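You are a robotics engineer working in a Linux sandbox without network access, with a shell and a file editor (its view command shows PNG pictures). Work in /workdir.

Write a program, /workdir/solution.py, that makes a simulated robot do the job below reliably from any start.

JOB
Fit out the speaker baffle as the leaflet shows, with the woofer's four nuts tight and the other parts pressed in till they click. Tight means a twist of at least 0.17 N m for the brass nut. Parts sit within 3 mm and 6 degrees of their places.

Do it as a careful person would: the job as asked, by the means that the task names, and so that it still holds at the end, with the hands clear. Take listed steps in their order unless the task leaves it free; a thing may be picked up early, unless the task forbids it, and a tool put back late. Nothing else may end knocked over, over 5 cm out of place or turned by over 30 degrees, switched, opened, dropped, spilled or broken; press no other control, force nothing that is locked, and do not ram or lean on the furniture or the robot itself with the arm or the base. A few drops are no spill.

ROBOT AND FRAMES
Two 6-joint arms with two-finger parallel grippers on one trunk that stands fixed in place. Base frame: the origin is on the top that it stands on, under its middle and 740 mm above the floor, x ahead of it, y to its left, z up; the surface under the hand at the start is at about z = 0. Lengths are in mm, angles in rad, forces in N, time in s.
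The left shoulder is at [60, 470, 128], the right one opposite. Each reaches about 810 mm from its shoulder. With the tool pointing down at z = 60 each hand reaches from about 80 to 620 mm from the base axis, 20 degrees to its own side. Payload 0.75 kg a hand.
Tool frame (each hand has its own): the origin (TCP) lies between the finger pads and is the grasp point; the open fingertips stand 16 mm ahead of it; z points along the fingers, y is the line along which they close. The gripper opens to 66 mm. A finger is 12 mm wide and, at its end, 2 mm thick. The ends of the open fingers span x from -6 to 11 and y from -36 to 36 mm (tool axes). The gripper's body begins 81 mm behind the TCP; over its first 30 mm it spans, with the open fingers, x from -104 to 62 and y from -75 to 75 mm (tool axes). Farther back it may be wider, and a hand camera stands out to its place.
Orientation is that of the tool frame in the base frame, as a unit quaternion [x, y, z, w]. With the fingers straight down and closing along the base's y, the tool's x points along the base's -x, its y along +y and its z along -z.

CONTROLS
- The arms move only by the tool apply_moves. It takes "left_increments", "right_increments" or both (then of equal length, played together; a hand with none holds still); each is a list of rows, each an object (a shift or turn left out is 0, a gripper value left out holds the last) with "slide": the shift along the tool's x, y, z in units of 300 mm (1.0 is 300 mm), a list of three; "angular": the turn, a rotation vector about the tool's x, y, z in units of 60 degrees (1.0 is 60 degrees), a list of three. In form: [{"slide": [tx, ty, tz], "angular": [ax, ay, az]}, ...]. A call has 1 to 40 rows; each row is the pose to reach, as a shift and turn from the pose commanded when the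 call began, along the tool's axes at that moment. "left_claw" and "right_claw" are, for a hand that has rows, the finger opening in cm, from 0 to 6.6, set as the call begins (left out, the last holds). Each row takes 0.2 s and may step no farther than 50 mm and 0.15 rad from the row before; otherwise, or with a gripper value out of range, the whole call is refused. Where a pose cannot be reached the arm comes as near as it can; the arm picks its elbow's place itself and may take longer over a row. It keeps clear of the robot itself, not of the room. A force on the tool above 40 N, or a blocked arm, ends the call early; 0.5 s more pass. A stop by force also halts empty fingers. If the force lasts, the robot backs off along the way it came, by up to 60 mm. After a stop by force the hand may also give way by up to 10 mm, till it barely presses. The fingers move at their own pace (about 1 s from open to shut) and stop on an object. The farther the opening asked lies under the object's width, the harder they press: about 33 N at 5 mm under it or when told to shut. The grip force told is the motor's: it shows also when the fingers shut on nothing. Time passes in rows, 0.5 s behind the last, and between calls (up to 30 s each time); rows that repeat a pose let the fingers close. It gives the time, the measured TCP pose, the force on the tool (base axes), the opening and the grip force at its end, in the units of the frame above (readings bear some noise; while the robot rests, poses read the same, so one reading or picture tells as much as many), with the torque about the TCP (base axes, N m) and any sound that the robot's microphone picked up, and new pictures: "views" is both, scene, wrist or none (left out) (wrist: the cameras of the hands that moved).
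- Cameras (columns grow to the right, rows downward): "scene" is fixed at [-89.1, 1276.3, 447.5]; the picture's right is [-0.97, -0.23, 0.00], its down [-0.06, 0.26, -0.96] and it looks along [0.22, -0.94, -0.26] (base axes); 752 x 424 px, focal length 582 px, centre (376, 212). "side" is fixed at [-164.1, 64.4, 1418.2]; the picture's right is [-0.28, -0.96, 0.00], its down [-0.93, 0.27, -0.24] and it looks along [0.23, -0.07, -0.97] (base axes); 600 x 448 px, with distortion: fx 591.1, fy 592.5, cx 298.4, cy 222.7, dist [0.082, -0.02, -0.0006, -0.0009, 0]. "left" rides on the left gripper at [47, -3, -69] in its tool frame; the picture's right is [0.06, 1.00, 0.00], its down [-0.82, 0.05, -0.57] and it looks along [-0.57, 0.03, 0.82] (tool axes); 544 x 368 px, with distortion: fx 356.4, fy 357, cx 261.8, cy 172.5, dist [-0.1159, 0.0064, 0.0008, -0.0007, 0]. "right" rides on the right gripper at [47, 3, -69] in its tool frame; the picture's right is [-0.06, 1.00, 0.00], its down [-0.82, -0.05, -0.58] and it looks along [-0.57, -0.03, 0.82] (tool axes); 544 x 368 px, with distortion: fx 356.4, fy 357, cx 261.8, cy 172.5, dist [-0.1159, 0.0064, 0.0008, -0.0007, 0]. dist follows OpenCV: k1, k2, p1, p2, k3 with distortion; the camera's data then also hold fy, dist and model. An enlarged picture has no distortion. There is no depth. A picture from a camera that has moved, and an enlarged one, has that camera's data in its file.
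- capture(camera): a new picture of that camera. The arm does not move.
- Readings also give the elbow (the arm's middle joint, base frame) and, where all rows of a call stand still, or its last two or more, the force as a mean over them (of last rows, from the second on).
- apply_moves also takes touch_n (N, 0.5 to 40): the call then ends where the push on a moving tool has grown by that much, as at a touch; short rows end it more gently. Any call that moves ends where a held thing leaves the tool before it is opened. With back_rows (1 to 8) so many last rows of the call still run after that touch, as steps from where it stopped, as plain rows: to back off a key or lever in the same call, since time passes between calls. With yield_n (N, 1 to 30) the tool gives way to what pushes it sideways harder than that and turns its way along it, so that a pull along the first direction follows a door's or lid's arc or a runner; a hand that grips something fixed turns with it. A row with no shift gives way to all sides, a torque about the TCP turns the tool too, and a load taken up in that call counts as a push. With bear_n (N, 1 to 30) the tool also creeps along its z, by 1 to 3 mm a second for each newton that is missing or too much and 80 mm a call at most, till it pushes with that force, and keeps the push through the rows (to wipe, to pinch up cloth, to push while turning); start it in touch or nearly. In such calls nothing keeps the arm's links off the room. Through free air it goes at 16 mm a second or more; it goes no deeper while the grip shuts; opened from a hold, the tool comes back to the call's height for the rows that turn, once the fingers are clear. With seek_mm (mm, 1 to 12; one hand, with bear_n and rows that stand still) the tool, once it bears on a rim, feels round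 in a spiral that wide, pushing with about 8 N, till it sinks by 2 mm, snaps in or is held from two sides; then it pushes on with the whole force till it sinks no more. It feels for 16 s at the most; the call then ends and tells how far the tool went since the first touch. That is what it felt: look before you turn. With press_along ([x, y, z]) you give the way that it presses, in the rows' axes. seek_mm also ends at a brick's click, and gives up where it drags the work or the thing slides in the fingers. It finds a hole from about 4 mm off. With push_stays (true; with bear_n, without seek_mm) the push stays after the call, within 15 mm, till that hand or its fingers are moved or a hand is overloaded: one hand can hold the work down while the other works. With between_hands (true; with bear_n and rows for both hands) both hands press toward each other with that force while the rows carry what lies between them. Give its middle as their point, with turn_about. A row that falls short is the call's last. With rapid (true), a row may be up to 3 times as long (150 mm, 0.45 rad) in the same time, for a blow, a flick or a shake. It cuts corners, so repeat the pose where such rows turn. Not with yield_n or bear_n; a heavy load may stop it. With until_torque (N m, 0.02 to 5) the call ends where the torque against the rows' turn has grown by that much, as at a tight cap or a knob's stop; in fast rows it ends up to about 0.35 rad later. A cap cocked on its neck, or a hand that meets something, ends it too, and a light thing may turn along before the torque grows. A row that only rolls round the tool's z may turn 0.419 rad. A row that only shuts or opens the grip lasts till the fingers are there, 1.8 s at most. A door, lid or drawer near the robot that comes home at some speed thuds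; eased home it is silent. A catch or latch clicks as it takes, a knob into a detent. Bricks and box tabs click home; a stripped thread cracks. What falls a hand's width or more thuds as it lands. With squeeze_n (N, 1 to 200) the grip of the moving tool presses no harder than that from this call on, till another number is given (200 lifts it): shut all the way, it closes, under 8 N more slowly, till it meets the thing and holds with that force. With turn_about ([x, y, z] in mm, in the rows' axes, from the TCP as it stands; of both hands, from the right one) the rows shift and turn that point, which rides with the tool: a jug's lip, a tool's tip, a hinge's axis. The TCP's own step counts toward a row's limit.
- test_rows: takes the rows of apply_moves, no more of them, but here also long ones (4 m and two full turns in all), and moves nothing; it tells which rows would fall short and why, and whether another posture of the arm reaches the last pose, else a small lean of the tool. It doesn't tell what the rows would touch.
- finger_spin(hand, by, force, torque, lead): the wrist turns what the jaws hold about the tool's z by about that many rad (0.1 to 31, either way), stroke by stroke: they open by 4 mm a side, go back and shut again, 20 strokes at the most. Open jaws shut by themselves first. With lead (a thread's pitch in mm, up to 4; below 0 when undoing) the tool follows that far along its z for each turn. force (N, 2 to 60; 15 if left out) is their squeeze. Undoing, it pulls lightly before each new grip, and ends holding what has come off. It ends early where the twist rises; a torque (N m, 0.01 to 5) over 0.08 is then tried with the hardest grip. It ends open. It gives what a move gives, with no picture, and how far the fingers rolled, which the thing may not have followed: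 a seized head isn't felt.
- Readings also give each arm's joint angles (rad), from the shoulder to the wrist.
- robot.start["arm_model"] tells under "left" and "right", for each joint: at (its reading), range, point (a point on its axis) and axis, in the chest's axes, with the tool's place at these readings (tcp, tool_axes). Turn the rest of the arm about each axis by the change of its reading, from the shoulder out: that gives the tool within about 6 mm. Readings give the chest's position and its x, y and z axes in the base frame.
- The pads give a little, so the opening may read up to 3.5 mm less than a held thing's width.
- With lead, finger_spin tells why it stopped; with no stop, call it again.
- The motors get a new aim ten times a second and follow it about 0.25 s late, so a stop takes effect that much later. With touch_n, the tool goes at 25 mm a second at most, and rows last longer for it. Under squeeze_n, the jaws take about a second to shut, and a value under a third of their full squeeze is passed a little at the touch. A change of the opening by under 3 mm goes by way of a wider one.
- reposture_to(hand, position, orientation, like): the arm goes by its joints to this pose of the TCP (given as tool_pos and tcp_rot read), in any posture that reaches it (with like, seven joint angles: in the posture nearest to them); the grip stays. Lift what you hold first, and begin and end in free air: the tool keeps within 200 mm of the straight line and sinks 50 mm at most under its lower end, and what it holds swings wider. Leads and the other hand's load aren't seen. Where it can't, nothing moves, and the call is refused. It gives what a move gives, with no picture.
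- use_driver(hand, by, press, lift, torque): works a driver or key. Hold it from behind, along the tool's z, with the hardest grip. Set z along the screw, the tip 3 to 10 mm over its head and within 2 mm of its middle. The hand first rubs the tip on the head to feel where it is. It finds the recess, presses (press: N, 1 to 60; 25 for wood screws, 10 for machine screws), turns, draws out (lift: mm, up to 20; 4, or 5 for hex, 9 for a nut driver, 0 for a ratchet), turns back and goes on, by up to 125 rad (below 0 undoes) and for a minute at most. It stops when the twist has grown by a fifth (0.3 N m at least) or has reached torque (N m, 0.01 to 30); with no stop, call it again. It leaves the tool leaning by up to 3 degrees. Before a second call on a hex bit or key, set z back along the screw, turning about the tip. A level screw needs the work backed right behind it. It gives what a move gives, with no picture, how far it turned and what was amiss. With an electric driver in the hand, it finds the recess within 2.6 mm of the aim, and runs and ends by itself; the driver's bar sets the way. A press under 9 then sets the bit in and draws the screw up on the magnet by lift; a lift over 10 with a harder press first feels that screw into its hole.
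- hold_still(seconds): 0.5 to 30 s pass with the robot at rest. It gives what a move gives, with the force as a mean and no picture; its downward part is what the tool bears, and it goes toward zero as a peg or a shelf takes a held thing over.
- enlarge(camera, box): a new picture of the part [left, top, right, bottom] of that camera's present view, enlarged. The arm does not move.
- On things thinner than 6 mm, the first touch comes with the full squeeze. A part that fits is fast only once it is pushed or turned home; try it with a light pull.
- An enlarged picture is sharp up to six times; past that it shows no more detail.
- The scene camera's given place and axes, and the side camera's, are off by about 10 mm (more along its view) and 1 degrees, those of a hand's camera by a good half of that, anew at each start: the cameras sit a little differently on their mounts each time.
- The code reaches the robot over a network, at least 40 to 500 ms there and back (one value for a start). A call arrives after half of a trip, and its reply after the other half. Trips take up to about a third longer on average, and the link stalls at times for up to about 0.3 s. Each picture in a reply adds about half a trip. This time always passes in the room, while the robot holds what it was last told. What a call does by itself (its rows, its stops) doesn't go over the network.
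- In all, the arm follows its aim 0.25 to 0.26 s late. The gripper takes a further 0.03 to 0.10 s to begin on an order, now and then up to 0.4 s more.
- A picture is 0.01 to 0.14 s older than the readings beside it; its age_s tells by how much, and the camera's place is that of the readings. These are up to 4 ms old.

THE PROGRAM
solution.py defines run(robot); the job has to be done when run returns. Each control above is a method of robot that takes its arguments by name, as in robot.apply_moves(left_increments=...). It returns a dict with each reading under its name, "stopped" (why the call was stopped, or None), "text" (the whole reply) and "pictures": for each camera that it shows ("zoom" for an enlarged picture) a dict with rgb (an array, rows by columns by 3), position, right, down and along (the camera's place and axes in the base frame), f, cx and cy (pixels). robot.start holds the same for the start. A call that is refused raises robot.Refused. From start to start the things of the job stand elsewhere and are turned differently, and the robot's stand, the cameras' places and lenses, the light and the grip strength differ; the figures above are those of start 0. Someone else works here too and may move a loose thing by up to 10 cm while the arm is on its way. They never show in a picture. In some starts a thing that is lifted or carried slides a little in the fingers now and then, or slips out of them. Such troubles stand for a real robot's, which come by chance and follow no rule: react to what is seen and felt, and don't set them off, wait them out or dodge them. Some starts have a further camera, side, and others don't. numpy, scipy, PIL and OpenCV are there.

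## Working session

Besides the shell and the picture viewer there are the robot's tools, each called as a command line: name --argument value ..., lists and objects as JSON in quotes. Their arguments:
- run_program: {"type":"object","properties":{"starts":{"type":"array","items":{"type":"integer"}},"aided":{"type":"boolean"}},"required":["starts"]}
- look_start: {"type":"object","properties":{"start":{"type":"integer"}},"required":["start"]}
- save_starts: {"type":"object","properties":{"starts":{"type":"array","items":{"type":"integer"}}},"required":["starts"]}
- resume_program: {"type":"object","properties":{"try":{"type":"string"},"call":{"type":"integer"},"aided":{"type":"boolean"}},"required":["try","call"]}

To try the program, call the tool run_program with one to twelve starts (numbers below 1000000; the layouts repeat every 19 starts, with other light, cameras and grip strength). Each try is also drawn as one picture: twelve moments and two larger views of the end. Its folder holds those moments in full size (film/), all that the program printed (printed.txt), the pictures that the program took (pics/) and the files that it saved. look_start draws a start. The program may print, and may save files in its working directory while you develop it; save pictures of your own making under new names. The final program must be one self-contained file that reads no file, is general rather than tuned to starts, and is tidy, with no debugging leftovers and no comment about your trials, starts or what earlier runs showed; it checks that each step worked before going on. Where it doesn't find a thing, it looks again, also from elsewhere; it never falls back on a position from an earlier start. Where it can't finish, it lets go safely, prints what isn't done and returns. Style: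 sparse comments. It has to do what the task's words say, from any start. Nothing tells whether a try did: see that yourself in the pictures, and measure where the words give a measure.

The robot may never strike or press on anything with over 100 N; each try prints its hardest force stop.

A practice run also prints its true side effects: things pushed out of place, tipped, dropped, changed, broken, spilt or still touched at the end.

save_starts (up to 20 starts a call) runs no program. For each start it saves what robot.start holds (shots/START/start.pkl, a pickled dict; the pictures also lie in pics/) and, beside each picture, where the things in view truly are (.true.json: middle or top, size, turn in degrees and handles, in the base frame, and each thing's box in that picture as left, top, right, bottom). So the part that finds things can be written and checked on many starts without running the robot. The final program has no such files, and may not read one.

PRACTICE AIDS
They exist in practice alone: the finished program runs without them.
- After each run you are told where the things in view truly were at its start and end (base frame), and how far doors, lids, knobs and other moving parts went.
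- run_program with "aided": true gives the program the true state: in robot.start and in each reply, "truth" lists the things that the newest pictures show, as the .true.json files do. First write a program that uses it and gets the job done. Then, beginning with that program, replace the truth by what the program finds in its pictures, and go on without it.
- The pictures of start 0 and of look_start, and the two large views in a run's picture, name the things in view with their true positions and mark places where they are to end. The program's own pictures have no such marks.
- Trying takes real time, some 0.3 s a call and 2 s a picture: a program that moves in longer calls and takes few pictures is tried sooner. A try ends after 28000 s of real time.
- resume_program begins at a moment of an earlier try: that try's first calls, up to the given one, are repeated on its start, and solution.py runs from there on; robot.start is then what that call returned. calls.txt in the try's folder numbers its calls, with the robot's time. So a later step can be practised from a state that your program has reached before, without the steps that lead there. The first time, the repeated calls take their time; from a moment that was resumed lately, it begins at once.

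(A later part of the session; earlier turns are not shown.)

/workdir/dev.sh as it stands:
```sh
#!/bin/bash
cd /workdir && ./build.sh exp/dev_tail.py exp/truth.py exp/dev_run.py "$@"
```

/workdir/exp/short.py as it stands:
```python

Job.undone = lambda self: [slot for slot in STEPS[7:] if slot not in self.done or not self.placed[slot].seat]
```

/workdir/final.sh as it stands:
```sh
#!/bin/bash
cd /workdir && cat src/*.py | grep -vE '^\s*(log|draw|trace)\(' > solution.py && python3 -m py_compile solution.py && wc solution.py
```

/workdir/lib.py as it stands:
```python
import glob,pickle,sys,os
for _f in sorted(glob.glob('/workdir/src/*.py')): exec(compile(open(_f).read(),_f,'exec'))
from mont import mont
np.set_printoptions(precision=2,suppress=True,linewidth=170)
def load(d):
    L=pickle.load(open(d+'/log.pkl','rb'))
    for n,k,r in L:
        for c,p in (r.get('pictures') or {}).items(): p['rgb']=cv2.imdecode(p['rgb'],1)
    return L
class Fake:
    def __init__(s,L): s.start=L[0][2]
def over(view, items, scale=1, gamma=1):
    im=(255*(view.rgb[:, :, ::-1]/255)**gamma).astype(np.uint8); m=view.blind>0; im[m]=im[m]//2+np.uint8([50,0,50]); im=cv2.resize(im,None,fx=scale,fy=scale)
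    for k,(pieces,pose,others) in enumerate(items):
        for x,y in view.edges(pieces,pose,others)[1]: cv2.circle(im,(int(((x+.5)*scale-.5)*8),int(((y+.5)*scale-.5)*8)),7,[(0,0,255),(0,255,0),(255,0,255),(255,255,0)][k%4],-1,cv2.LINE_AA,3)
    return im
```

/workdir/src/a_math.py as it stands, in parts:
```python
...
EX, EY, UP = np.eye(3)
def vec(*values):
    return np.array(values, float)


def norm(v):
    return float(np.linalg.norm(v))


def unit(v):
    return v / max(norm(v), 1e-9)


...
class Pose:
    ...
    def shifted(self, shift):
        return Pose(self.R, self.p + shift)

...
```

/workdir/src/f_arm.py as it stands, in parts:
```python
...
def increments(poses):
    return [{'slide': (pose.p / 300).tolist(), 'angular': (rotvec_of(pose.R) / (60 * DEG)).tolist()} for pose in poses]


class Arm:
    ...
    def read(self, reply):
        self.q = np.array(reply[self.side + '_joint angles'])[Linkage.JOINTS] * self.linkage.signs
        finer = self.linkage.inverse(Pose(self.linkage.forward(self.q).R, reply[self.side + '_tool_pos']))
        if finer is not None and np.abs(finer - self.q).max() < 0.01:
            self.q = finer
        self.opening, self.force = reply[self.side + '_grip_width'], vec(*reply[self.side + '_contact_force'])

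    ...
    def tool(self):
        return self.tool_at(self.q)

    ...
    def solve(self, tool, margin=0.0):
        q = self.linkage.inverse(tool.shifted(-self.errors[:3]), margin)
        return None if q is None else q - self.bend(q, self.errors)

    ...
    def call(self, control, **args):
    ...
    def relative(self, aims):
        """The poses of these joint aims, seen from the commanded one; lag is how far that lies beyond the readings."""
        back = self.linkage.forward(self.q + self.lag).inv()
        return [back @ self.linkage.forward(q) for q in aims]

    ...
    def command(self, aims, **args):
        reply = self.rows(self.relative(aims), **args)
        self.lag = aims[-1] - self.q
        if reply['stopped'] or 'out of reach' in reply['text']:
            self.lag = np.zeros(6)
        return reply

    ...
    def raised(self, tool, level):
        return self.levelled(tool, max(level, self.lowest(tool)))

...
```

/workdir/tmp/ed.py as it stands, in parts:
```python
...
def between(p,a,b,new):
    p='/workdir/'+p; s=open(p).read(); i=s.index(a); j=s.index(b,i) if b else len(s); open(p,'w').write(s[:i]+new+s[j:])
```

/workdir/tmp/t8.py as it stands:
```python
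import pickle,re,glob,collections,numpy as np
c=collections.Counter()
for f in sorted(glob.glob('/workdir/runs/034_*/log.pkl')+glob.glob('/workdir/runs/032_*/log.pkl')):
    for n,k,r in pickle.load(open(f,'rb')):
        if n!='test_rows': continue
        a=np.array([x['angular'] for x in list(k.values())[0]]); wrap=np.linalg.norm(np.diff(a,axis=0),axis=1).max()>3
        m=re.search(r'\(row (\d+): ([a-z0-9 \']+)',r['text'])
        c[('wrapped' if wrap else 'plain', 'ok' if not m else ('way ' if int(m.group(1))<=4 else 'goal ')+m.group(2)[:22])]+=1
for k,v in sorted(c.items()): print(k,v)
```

```bash
cd /workdir; cat src/a_math.py src/c_kin.py src/l_job.py; cat tmp/ed.py tmp/lint.py
```

```text
"""Fits out the speaker baffle as its leaflet shows. Lengths are in mm, angles in rad."""
import contextlib
import functools
import itertools
import math
from collections import namedtuple

import cv2
import numpy as np
from scipy import optimize
from scipy.spatial.transform import Rotation

cv2.setNumThreads(1)

DEG = math.pi / 180
EX, EY, UP = np.eye(3)


def vec(*values):
    return np.array(values, float)


def norm(v):
    return float(np.linalg.norm(v))


def unit(v):
    return v / max(norm(v), 1e-9)


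def angle_between(a, b):
    return math.acos(np.clip(unit(a) @ unit(b), -1, 1))


def spin(rotvec):
    return cv2.Rodrigues(np.asarray(rotvec, float))[0]


def rotvec_of(matrix):
    return Rotation.from_matrix(matrix).as_rotvec()


def swing(a, b):
    """The shortest rotation that takes direction a to direction b."""
    axis = np.cross(a, b)
    if norm(axis) < 1e-9:
        axis = np.cross(a, EX if abs(a[0]) < 0.9 else EY)
    return spin(unit(axis) * angle_between(a, b))


class Pose:
    def __init__(self, R=None, p=(0, 0, 0)):
        self.R = np.eye(3) if R is None else R
        self.p = np.array(p, float)

    def __matmul__(self, other):
        if isinstance(other, Pose):
            return Pose(self.R @ other.R, self.R @ other.p + self.p)
        return np.asarray(other, float) @ self.R.T + self.p

    def inv(self):
        return Pose(self.R.T, -self.R.T @ self.p)

    def shifted(self, shift):
        return Pose(self.R, self.p + shift)

    def nudged(self, step):
        return Pose(spin(step[3:]) @ self.R, self.p + step[:3])

    def minus(self, other):
        return np.r_[self.p - other.p, rotvec_of(self.R @ other.R.T)]

    @property
    def axis(self):
        return self.R[:, 2]

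    @property
    def yaw(self):
        return math.atan2(self.R[1, 0] - self.R[0, 1], self.R[0, 0] + self.R[1, 1])

    @property
    def tilt(self):
        return angle_between(self.axis, UP)


def flat(x, y, z, yaw=0.0):
    return Pose(spin(UP * yaw), (x, y, z))


class Linkage:
    """One arm's kinematics: waist, shoulder, elbow, forearm roll, wrist pitch, wrist roll."""

    JOINTS = [0, 1, 3, 4, 5, 6]

    def __init__(self, model, chest):
        points = np.array(model['point']) + chest
        self.shoulder = points[1]
        self.upper = norm(points[3] - points[1])
        self.fore = norm(points[5] - points[3])
        self.hand = norm(np.add(model['tcp'], chest) - points[5])
        self.crank = angle_between(points[3] - points[1], UP) * np.sign(model['at'][1] + 0.2) - model['at'][1]
        mirror = np.sign(model['axis'][0][2])
        self.signs = vec(mirror, 1, 1, mirror, 1, mirror)
        self.limits = np.sort(np.array(model['range'])[self.JOINTS] * self.signs[:, None], axis=1)

    def links(self, q):
        """Elbow, wrist, the joints' axes and the tool's pose."""
        waist = spin(UP * q[0])
        elbow = self.shoulder + waist @ vec(math.sin(q[1] + self.crank), 0, math.cos(q[1] + self.crank)) * self.upper
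        fore = waist @ spin(EY * (q[1] + q[2]))
        wrist = elbow + fore[:, 2] * self.fore
        rolled = fore @ spin(UP * q[3])
        R = rolled @ spin(EY * q[4]) @ spin(UP * q[5])
        axes = np.array([UP, waist[:, 1], waist[:, 1], fore[:, 2], rolled[:, 1], R[:, 2]])
        return elbow, wrist, axes, Pose(R, wrist + R[:, 2] * self.hand)

    def forward(self, q):
        return self.links(q)[3]

    def inverse(self, tool, margin=0.0):
        """Joint angles, elbow up, or None where the pose is out of reach."""
        d = tool.p - tool.axis * self.hand - self.shoulder
        span = norm(d)
        if not abs(self.upper - self.fore) < span < self.upper + self.fore:
            return None
        q = np.zeros(6)
        q[0] = math.atan2(d[1], d[0])
        inner = math.acos((self.upper ** 2 + span ** 2 - self.fore ** 2) / (2 * self.upper * span))
        q[1] = angle_between(d, UP) - inner - self.crank
        q[2] = math.acos((span ** 2 - self.upper ** 2 - self.fore ** 2) / (2 * self.upper * self.fore)) + self.crank
        M = (spin(UP * q[0]) @ spin(EY * (q[1] + q[2]))).T @ tool.R
        q[3:] = math.atan2(M[1, 2], M[0, 2]), math.acos(np.clip(M[2, 2], -1, 1)), math.atan2(M[2, 1], -M[2, 0])
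        inside = (q >= self.limits[:, 0] + margin).all() and (q <= self.limits[:, 1] - margin).all()
        return q if inside else None


class Job:
    """Works through the leaflet's steps."""

    def __init__(self, robot):
        arms = [Arm(robot, side) for side in ('left', 'right')]
        self.bench = Bench(arms)
        self.hands = Hands(arms, self.bench)
        self.scout = Scout(self.hands)
        self.porter = Porter(self.scout, Planner(self.bench, arms))
        self.fitter = Fitter(self.porter)
        self.placed, self.done, self.unheard = {}, set(), 0
        self.heights = itertools.cycle([(300, 260), (400, 350), (340,)])

    def persist(self, tries, step, *args):
        for tries_left in range(tries - 1, -1, -1):
            try:
                return step(*args)
            except Setback as setback:
                log('SETBACK', setback, now(), last_text())
                self.porter.recover()
                if isinstance(setback, Astray):
                    self.scout.find_baffle_again()
                if not tries_left:
                    raise
                print('Trying again, because %s.' % setback)

    def place(self, slot):
        """Takes a part to its slot, by way of other places if need be."""
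        if not self.bench.loose(slot.kind):
            self.scout.find_rest(next(self.heights))
        target = self.bench.carrier(slot).pose @ slot.place.p
        part = min(self.bench.loose(slot.kind), key=lambda part: norm(part.middle - target), default=None)
        if not part:
            raise Setback('the %s was not found' % slot.kind.name)
        part.tries += 1
        if part.tries > 4:
            self.scout.find_again(part)
            raise Setback('the %s was not taken' % slot.kind.name)
        for _ in range(4):
            plan, share = self.porter.prepare(part, slot)
            if plan.final:
                self.fitter.preview(slot, plan)
            self.porter.pick(part, plan, share)
            if plan.final:
                return self.fit(slot, part, plan)
            self.porter.set_down(plan)
            part.moves += 1
        raise Setback('the %s cannot be brought to its place' % slot.kind.name)

    def fit(self, slot, part, plan):
        clicks = self.fitter.clicks
        self.fitter.insert(slot, plan)
        with contextlib.suppress(Astray):
            self.fitter.review(plan.arm, slot, part, sure=self.fitter.clicks > clicks)
        return part

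    def clipped(self):
        return [slot for slot, part in self.placed.items() if part.seat and slot.kind not in UNCLIPPED]

    def clicks_missing(self):
        return max(len(self.clipped()) - self.fitter.clicks, 0)

    def secure(self):
        """Presses parts again if they lean or while a click is missing: first the latest and what carries it, then the others."""
        slots = self.clipped()[::-1]
        for slot in (slots[:1] + [slot for slot in slots[1:] if slot.kind is CROSSOVER]) * 2 + slots[1:]:
            part = self.placed[slot]
            if part.seat and (part.askew or self.clicks_missing() > self.unheard):
                with contextlib.suppress(Setback):
                    self.persist(1, self.fitter.press, slot, part)
        self.unheard = self.clicks_missing()

    def step(self, slot):
        if slot not in self.placed or not self.placed[slot].seat:
            self.placed.pop(slot, None)
            self.done.discard(slot)
            self.placed[slot] = self.place(slot)
        if slot.kind is NUT:
            self.fitter.screw(slot, self.placed[slot])
        self.secure()
        self.done.add(slot)
        log('DONE', slot.kind.name, 'clicks', self.fitter.clicks, now())

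    def undone(self):
        return [slot for slot in STEPS if slot not in self.done or not self.placed[slot].seat]

    def work(self):
        self.persist(3, self.scout.survey)
        if self.scout.missing():
            self.scout.find_rest(next(self.heights))
        log('surveyed', now(), 'missing', [kind.name for kind in self.scout.missing()], survey_report(self))
        for _ in range(len(STEPS) + 4):
            if self.undone():
                self.persist(12, self.step, self.undone()[0])
            elif self.unheard:
                self.unheard = 0
                self.secure()

    def stand_clear(self):
        for arm in list(self.hands.out):
            with contextlib.suppress(Setback):
                self.persist(2, self.hands.park, arm)


def run(robot):
    job = Job(robot)
    try:
        job.work()
    except Setback as setback:
        print('Stopped, because %s.' % setback)
    job.stand_clear()
    if job.undone():
        print('Not done: %s.' % ', '.join(slot.kind.name for slot in job.undone()))
    elif job.clicks_missing():
        print('All parts are in, but not all were heard to click.')
    else:
        print('The baffle is fitted out.')
def sub(p,a,b,n=1):
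    p='/workdir/'+p; s=open(p).read(); assert s.count(a)>=1,(p,a); assert n==0 or s.count(a)==n,(p,a,s.count(a)); open(p,'w').write(s.replace(a,b))
def between(p,a,b,new):
    p='/workdir/'+p; s=open(p).read(); i=s.index(a); j=s.index(b,i) if b else len(s); open(p,'w').write(s[:i]+new+s[j:])
import ast,collections,builtins,re
s=open('/workdir/solution.py').read(); t=ast.parse(s)
words=collections.Counter(re.findall(r'[A-Za-z_]\w*',s))
for n in ast.walk(t):
    if isinstance(n,(ast.FunctionDef,ast.ClassDef)) and words[n.name]<2 and not n.name.startswith('__'): print('unused def',n.name)
    if isinstance(n,ast.FunctionDef):
        st={x.id for x in ast.walk(n) if isinstance(x,ast.Name) and isinstance(x.ctx,ast.Store)}|{a.arg for a in n.args.args}
        ld={x.id for x in ast.walk(n) if isinstance(x,ast.Name) and isinstance(x.ctx,ast.Load)}
        u=st-ld-{'_','self'}
        if u: print('unused local',n.name,u)
allst={x.id for x in ast.walk(t) if isinstance(x,ast.Name) and isinstance(x.ctx,ast.Store)}|{a.arg for a in ast.walk(t) if isinstance(a,ast.arg)}|{n.name for n in ast.walk(t) if isinstance(n,(ast.FunctionDef,ast.ClassDef))}|{(a.asname or a.name) for a in ast.walk(t) if isinstance(a,ast.alias)}|{h.name for h in ast.walk(t) if isinstance(h,ast.ExceptHandler)}
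print('undefined',{x.id for x in ast.walk(t) if isinstance(x,ast.Name) and isinstance(x.ctx,ast.Load)}-allst-set(dir(builtins)))
print('single',[w for w,c in words.items() if c==1 and (w in allst)])
ast_attr=collections.Counter((x.attr,type(x.ctx).__name__) for x in ast.walk(t) if isinstance(x,ast.Attribute))
print('attrs never read',[a for a,c in ast_attr if c=='Store' and (a,'Load') not in ast_attr])
for h in ast.walk(t):
    if isinstance(h,ast.ExceptHandler) and h.name and not any(isinstance(x,ast.Name) and x.id==h.name for x in ast.walk(h)): print('unused exc',h.name,h.lineno)
print('max len',max(map(len,s.split('\n'))),sum(len(l)>140 for l in s.split('\n')))
```

```bash
cd /workdir; python3 - <<'E'
exec(open('tmp/ed.py').read())
between('src/f_arm.py', "        way = [self.solve(tool.shifted(UP * up - tool.axis * back))", "    def command(self", '''        short = tool.shifted(-tool.axis * 40)
        way = [self.solve(pose) for pose in (self.raised(self.tool, 100), self.raised(short, 100), short, tool)]
        if any(q is None for q in way):
            return False
        rows = increments(self.relative([*np.linspace(*way[:2], 6), *way[2:]]))
        for before, row in itertools.pairwise(rows):  # Past half a turn, the rows must keep their sense.
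            turn = vec(*row['angular'])
            row['angular'] = min(turn, turn - 6 * unit(turn), key=lambda way: norm(way - before['angular'])).tolist()
        return 'short' not in self.call('test_rows', **{self.side + '_increments': rows})['text']

''')
E
diff src/f_arm.py /tmp/src_bak15/f_arm.py; ./dev.sh exp/short.py
```

```text
169,170c169
<         short = tool.shifted(-tool.axis * 40)
<         way = [self.solve(pose) for pose in (self.raised(self.tool, 100), self.raised(short, 100), short, tool)]
---
>         way = [self.solve(tool.shifted(UP * up - tool.axis * back)) for up, back in ((50, 40), (0, 40), (0, 0))]
173,177c172,173
<         rows = increments(self.relative([*np.linspace(*way[:2], 6), *way[2:]]))
<         for before, row in itertools.pairwise(rows):  # Past half a turn, the rows must keep their sense.
<             turn = vec(*row['angular'])
<             row['angular'] = min(turn, turn - 6 * unit(turn), key=lambda way: norm(way - before['angular'])).tolist()
<         return 'short' not in self.call('test_rows', **{self.side + '_increments': rows})['text']
---
>         way = [self.q + (way[0] - self.q) * s for s in (0.25, 0.5, 0.75)] + way
>         return 'short' not in self.call('test_rows', **{self.side + '_increments': increments(self.relative(way))})['text']
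2172 solution.py
```

run_program --starts '[116,112,110,109,107]' --aided true

```text
start 116: the program ran to its end; ended at 640 s after 365 calls; force stops 0; side effects: none; picture: runs/035_start116/film.png
truly, at the start (base frame, mm): speaker baffle middle [265.0, 30.0, 29.0], turned -90.0 degrees; woofer middle [325.0, 295.0, 38.0], turned -86.0 degrees; brass nut middle [128.0, 54.0, 9.0], turned 87.0 degrees; brass nut middle [269.0, 431.0, 9.0], turned -26.0 degrees; brass nut middle [84.0, 348.0, 9.0], turned 20.0 degrees; brass nut middle [230.0, 386.0, 18.0], turned -118.0 degrees; tweeter middle [363.0, -265.0, 25.0], turned -90.0 degrees; port tube middle [315.0, -325.0, 42.0], turned -90.0 degrees; crossover board middle [292.0, -190.0, 22.0], turned -90.0 degrees; large coil middle [238.0, -364.0, 16.0], turned 42.0 degrees; small coil middle [253.0, -257.0, 18.0], turned -128.0 degrees; large capacitor middle [435.0, -135.0, 11.0], turned 91.0 degrees; small capacitor middle [10.0, -306.0, 13.0], turned 118.0 degrees; resistor middle [162.0, -369.0, 6.0], turned -152.0 degrees; speaker board middle [280.0, 30.0, 5.0], turned -90.0 degrees; blue t-shirt middle [495.0, -464.0, 60.0]
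truly, at the end (base frame, mm): speaker baffle middle [265.0, 30.0, 29.0], turned -90.0 degrees; woofer middle [325.0, 295.0, 38.0], turned -86.0 degrees; brass nut middle [128.0, 54.0, 9.0], turned 87.0 degrees; brass nut middle [269.0, 431.0, 9.0], turned -26.0 degrees; brass nut middle [84.0, 348.0, 9.0], turned 20.0 degrees; brass nut middle [230.0, 386.0, 18.0], turned -118.0 degrees; tweeter middle [363.0, -265.0, 25.0], turned -90.0 degrees; port tube middle [315.0, -325.0, 42.0], turned -90.0 degrees; crossover board middle [265.0, -89.0, 46.0], turned -90.0 degrees; large coil middle [329.0, -89.0, 56.0], turned 14.0 degrees; small coil middle [283.0, -89.0, 54.0], turned -131.0 degrees; large capacitor middle [246.0, -89.0, 62.0], turned -25.0 degrees; small capacitor middle [217.0, -89.0, 58.0], turned 46.0 degrees; resistor middle [190.0, -89.0, 52.0], turned 90.0 degrees; red t-shirt middle [488.0, 518.0, 50.0]; blue t-shirt middle [495.0, -464.0, 60.0]
Trying again, because the right hand was stopped (stopped in row 1 (right hand): the held thing left the tool; the commanded pose is now the measured one).
The baffle is fitted out.

start 112: the program ran to its end; ended at 589 s after 402 calls; force stops 0; side effects: none; picture: runs/035_start112/film.png
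truly, at the start (base frame, mm): speaker baffle middle [315.0, -220.0, 29.0], turned -90.0 degrees; woofer middle [345.0, 54.0, 38.0], turned -178.0 degrees; brass nut middle [137.0, -208.0, 9.0], turned -100.0 degrees; brass nut middle [103.0, 161.0, 9.0], turned -83.0 degrees; brass nut middle [282.0, 236.0, 9.0], turned 90.0 degrees; brass nut middle [237.0, 63.0, 18.0], turned -76.0 degrees; tweeter middle [413.0, -515.0, 25.0], turned -90.0 degrees; port tube middle [251.0, -708.0, 33.0], turned 49.0 degrees; crossover board middle [342.0, -440.0, 22.0], turned -90.0 degrees; large coil middle [305.0, -516.0, 20.0], turned -12.0 degrees; small coil middle [97.0, -584.0, 9.0], turned 15.0 degrees; large capacitor middle [339.0, -578.0, 26.0], turned -14.0 degrees; small capacitor middle [186.0, -542.0, 8.0], turned -98.0 degrees; resistor middle [295.0, -580.0, 17.0], turned 87.0 degrees; red t-shirt middle [538.0, 268.0, 50.0]; laundry tub middle [535.0, 273.0, 40.0], turned -90.0 degrees
truly, at the end (base frame, mm): speaker baffle middle [315.0, -220.0, 29.0], turned -90.0 degrees; woofer middle [345.0, 54.0, 38.0], turned -178.0 degrees; brass nut middle [137.0, -208.0, 9.0], turned -100.0 degrees; brass nut middle [103.0, 161.0, 9.0], turned -83.0 degrees; brass nut middle [282.0, 236.0, 9.0], turned 90.0 degrees; brass nut middle [237.0, 63.0, 18.0], turned -76.0 degrees; tweeter middle [413.0, -515.0, 25.0], turned -90.0 degrees; port tube middle [251.0, -708.0, 33.0], turned 49.0 degrees; crossover board middle [315.0, -339.0, 46.0], turned -90.0 degrees; large coil middle [379.0, -339.0, 56.0], turned 19.0 degrees; small coil middle [333.0, -339.0, 54.0], turned 93.0 degrees; large capacitor middle [296.0, -339.0, 62.0], turned 29.0 degrees; small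 capacitor middle [267.0, -339.0, 58.0], turned -117.0 degrees; resistor middle [240.0, -339.0, 52.0], turned -90.0 degrees; speaker board middle [330.0, -220.0, 5.0], turned -90.0 degrees; red t-shirt middle [538.0, 268.0, 50.0]
Trying again, because the large capacitor is not where it was.
The baffle is fitted out.

start 110: the program ran to its end; ended at 771 s after 434 calls; force stops 0; side effects: none; picture: runs/035_start110/film.png
truly, at the start (base frame, mm): speaker baffle middle [315.0, -220.0, 29.0], turned -90.0 degrees; woofer middle [346.0, 86.0, 38.0], turned -2.0 degrees; brass nut middle [452.0, -65.0, 18.0], turned 117.0 degrees; brass nut middle [219.0, 92.0, 18.0], turned -170.0 degrees; brass nut middle [277.0, 249.0, 9.0], turned 98.0 degrees; brass nut middle [128.0, 115.0, 9.0], turned 157.0 degrees; tweeter middle [462.0, -331.0, 23.0], turned -12.0 degrees; port tube middle [305.0, -618.0, 33.0], turned 11.0 degrees; crossover board middle [342.0, -440.0, 22.0], turned -90.0 degrees; large coil middle [344.0, -530.0, 20.0], turned -145.0 degrees; small coil middle [278.0, -505.0, 18.0], turned -90.0 degrees; large capacitor middle [216.0, -628.0, 17.0], turned -10.0 degrees; small capacitor middle [474.0, -417.0, 8.0], turned -84.0 degrees; resistor middle [161.0, -600.0, 8.0], turned 101.0 degrees; speaker board middle [330.0, -220.0, 5.0], turned -90.0 degrees; red t-shirt middle [538.0, 268.0, 50.0]
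truly, at the end (base frame, mm): speaker baffle middle [315.0, -220.0, 29.0], turned -90.0 degrees; woofer middle [346.0, 86.0, 38.0], turned -2.0 degrees; brass nut middle [452.0, -65.0, 18.0], turned 117.0 degrees; brass nut middle [219.0, 92.0, 18.0], turned -170.0 degrees; brass nut middle [277.0, 249.0, 9.0], turned 98.0 degrees; brass nut middle [128.0, 115.0, 9.0], turned 157.0 degrees; tweeter middle [462.0, -331.0, 23.0], turned -12.0 degrees; port tube middle [305.0, -618.0, 33.0], turned 11.0 degrees; crossover board middle [315.0, -339.0, 46.0], turned -90.0 degrees; large coil middle [379.0, -339.0, 56.0], turned -135.0 degrees; small coil middle [333.0, -339.0, 54.0], turned -57.0 degrees; large capacitor middle [296.0, -339.0, 62.0], turned 67.0 degrees; small capacitor middle [267.0, -339.0, 58.0], turned 28.0 degrees; resistor middle [240.0, -339.0, 52.0], turned -90.0 degrees; speaker board middle [330.0, -220.0, 5.0], turned -90.0 degrees; red t-shirt middle [538.0, 268.0, 50.0]
Trying again, because the large coil is not where it was.
The baffle is fitted out.

start 109: the program ran to its end; ended at 436 s after 288 calls; force stops 0; side effects: none; picture: runs/035_start109/film.png
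truly, at the start (base frame, mm): speaker baffle middle [315.0, -20.0, 29.0], turned -90.0 degrees; woofer middle [375.0, 245.0, 38.0], turned -86.0 degrees; brass nut middle [440.0, -12.0, 18.0], turned -16.0 degrees; brass nut middle [172.0, 348.0, 9.0], turned -122.0 degrees; brass nut middle [341.0, 342.0, 18.0], turned 60.0 degrees; brass nut middle [215.0, 380.0, 9.0], turned -3.0 degrees; tweeter middle [413.0, -315.0, 25.0], turned -90.0 degrees; port tube middle [284.0, -464.0, 33.0], turned 100.0 degrees; crossover board middle [342.0, -240.0, 22.0], turned -90.0 degrees; large coil middle [342.0, -310.0, 20.0], turned -90.0 degrees; small coil middle [156.0, -9.0, 9.0], turned -135.0 degrees; large capacitor middle [335.0, -373.0, 26.0], turned 77.0 degrees; small capacitor middle [464.0, -183.0, 13.0], turned -63.0 degrees; resistor middle [230.0, -404.0, 15.0], turned -141.0 degrees; speaker board middle [330.0, -20.0, 5.0], turned -90.0 degrees; speaker leaflet middle [598.0, -4.0, 133.0], turned -87.0 degrees
truly, at the end (base frame, mm): speaker baffle middle [315.0, -20.0, 29.0], turned -90.0 degrees; woofer middle [375.0, 245.0, 38.0], turned -86.0 degrees; brass nut middle [440.0, -12.0, 18.0], turned -16.0 degrees; brass nut middle [172.0, 348.0, 9.0], turned -122.0 degrees; brass nut middle [341.0, 342.0, 18.0], turned 60.0 degrees; brass nut middle [215.0, 380.0, 9.0], turned -3.0 degrees; tweeter middle [413.0, -315.0, 25.0], turned -90.0 degrees; port tube middle [284.0, -464.0, 33.0], turned 100.0 degrees; crossover board middle [315.0, -139.0, 46.0], turned -90.0 degrees; large coil middle [379.0, -139.0, 56.0], turned -68.0 degrees; small coil middle [333.0, -139.0, 54.0], turned -180.0 degrees; large capacitor middle [296.0, -139.0,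 62.0], turned 19.0 degrees; small capacitor middle [267.0, -139.0, 58.0], turned 147.0 degrees; resistor middle [240.0, -139.0, 52.0], turned -90.0 degrees; red t-shirt middle [538.0, 468.0, 50.0]; laundry tub middle [535.0, 473.0, 40.0], turned -90.0 degrees
The baffle is fitted out.

start 107: the program ran to its end; ended at 417 s after 338 calls; force stops 0; side effects: none; picture: runs/035_start107/film.png
truly, at the start (base frame, mm): speaker baffle middle [265.0, -170.0, 29.0], turned -90.0 degrees; woofer middle [325.0, 95.0, 38.0], turned -86.0 degrees; brass nut middle [210.0, 30.0, 18.0], turned -90.0 degrees; brass nut middle [178.0, 185.0, 18.0], turned -75.0 degrees; brass nut middle [234.0, 234.0, 9.0], turned 21.0 degrees; brass nut middle [71.0, 181.0, 9.0], turned -145.0 degrees; tweeter middle [363.0, -465.0, 25.0], turned -90.0 degrees; port tube middle [317.0, -543.0, 42.0], turned -1.0 degrees; crossover board middle [292.0, -390.0, 22.0], turned -90.0 degrees; large coil middle [292.0, -460.0, 20.0], turned -90.0 degrees; small coil middle [103.0, -613.0, 9.0], turned -62.0 degrees; large capacitor middle [220.0, -578.0, 17.0], turned 175.0 degrees; small capacitor middle [208.0, -634.0, 13.0], turned -27.0 degrees; resistor middle [232.0, -525.0, 17.0], turned -179.0 degrees; red t-shirt middle [488.0, 318.0, 50.0]; laundry tub middle [485.0, 323.0, 40.0], turned -90.0 degrees
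truly, at the end (base frame, mm): speaker baffle middle [265.0, -170.0, 29.0], turned -90.0 degrees; woofer middle [325.0, 95.0, 38.0], turned -86.0 degrees; brass nut middle [210.0, 30.0, 18.0], turned -90.0 degrees; brass nut middle [178.0, 185.0, 18.0], turned -75.0 degrees; brass nut middle [234.0, 234.0, 9.0], turned 21.0 degrees; brass nut middle [71.0, 181.0, 9.0], turned -145.0 degrees; tweeter middle [363.0, -465.0, 25.0], turned -90.0 degrees; port tube middle [317.0, -543.0, 42.0], turned -1.0 degrees; crossover board middle [265.0, -289.0, 46.0], turned -90.0 degrees; large coil middle [329.0, -289.0, 56.0], turned -68.0 degrees; small coil middle [283.0, -289.0, 54.0], turned 45.0 degrees; large capacitor middle [246.0, -289.0, 62.0], turned -121.0 degrees; small capacitor middle [217.0, -289.0, 58.0], turned 58.0 degrees; resistor middle [190.0, -289.0, 52.0], turned -90.0 degrees; red t-shirt middle [488.0, 318.0, 50.0]; laundry tub middle [485.0, 323.0, 40.0], turned -90.0 degrees
The baffle is fitted out.
```

```bash
cd /workdir; sed -e "s#runs/034_\*/log.pkl')+glob.glob('/workdir/runs/032_\*/log.pkl')#runs/035_*/log.pkl')#" tmp/t8.py > tmp/t9.py; python3 tmp/t9.py; for d in runs/035_*; do echo == $d; grep -E "SETBACK|REFUSED|surveyed" $d/out.txt | cut -c1-260; done
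```

```text
('plain', 'goal the arm would meet the') 126
('plain', 'ok') 73
== runs/035_start107
surveyed 119.70 missing [] ('off', [])
== runs/035_start109
surveyed 123.10 missing [] ('off', [])
== runs/035_start110
surveyed 290.10 missing [] ('off', [])
SETBACK the large coil is not where it was 393.00 
== runs/035_start112
surveyed 128.10 missing [] ('off', [])
SETBACK the large capacitor is not where it was 538.40 
== runs/035_start116
surveyed 173.30 missing [] ('off', [('crossover board', 8), ('large coil', 11), ('small coil', 9), ('tweeter', 9), ('large capacitor', 9), ('resistor', 9), ('small capacitor', 9), ('port tube', 10)])
SETBACK the right hand was stopped (stopped in row 1 (right hand): the held thing left the tool; the commanded pose is now the measured one) 319.90 stopped in row 1 (right hand): the held thing left the tool;=
```

```bash
cd /workdir; cp -r src /tmp/src_bak16; ./final.sh; python3 tmp/lint.py; grep -nE "truth|log\(|draw\(|trace\(|open\(|pickle|imwrite|\.save" solution.py; grep -nE "#" solution.py; cp solution.py /tmp/final_v2.py; md5sum solution.py
```

```text
  2070  13321 106084 solution.py
undefined set()
single ['__matmul__']
attrs never read []
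max len 138 0
285:        return np.log(self.rgb[y, x] + 8.0)
912:        shade = cv2.GaussianBlur(np.log(view.rgb.max(2).astype(np.float32) + 8), (0, 0), 2)
1415:            colours, seen = view.plan(np.log(view.rgb.astype(np.float32) + 12), self.centre, self.HALF, self.CELL)
423:# Mixes of log red, green and blue in which a part stands out from the bench.
526:# What carries a part, its place on that, and how far above the place it meets its hole, post or stud.
618:    # Errors: base shift (3), joint offsets (6), sag of elbow and wrist, camera shift (3) and turn (3).
735:        for before, row in itertools.pairwise(rows):  # Past half a turn, the rows must keep their sense.
856:                # The joints give aslant, so the way that the tool has sunk under their strain is set straight.
1292:        room = rooms.min() - min(rooms[0] - 5, 0)  # A hand may always leave a narrow place.
1754:    # The fingers' opening and the point for pressing a part in with the fingertips, where that is not its top with shut fingers.
1756:    # A part that is held up higher over its place than this stands on the rim.
1779:        rise = 0.15 if slot.kind is NUT else 1  # A corner of the baffle tells too little of its height.
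1945:            # A weak grip slips round the seated nut short of the full twist, and draws it up over several strokes.
cd6d3f7cf189b582552083adfb53ed98  solution.py
```

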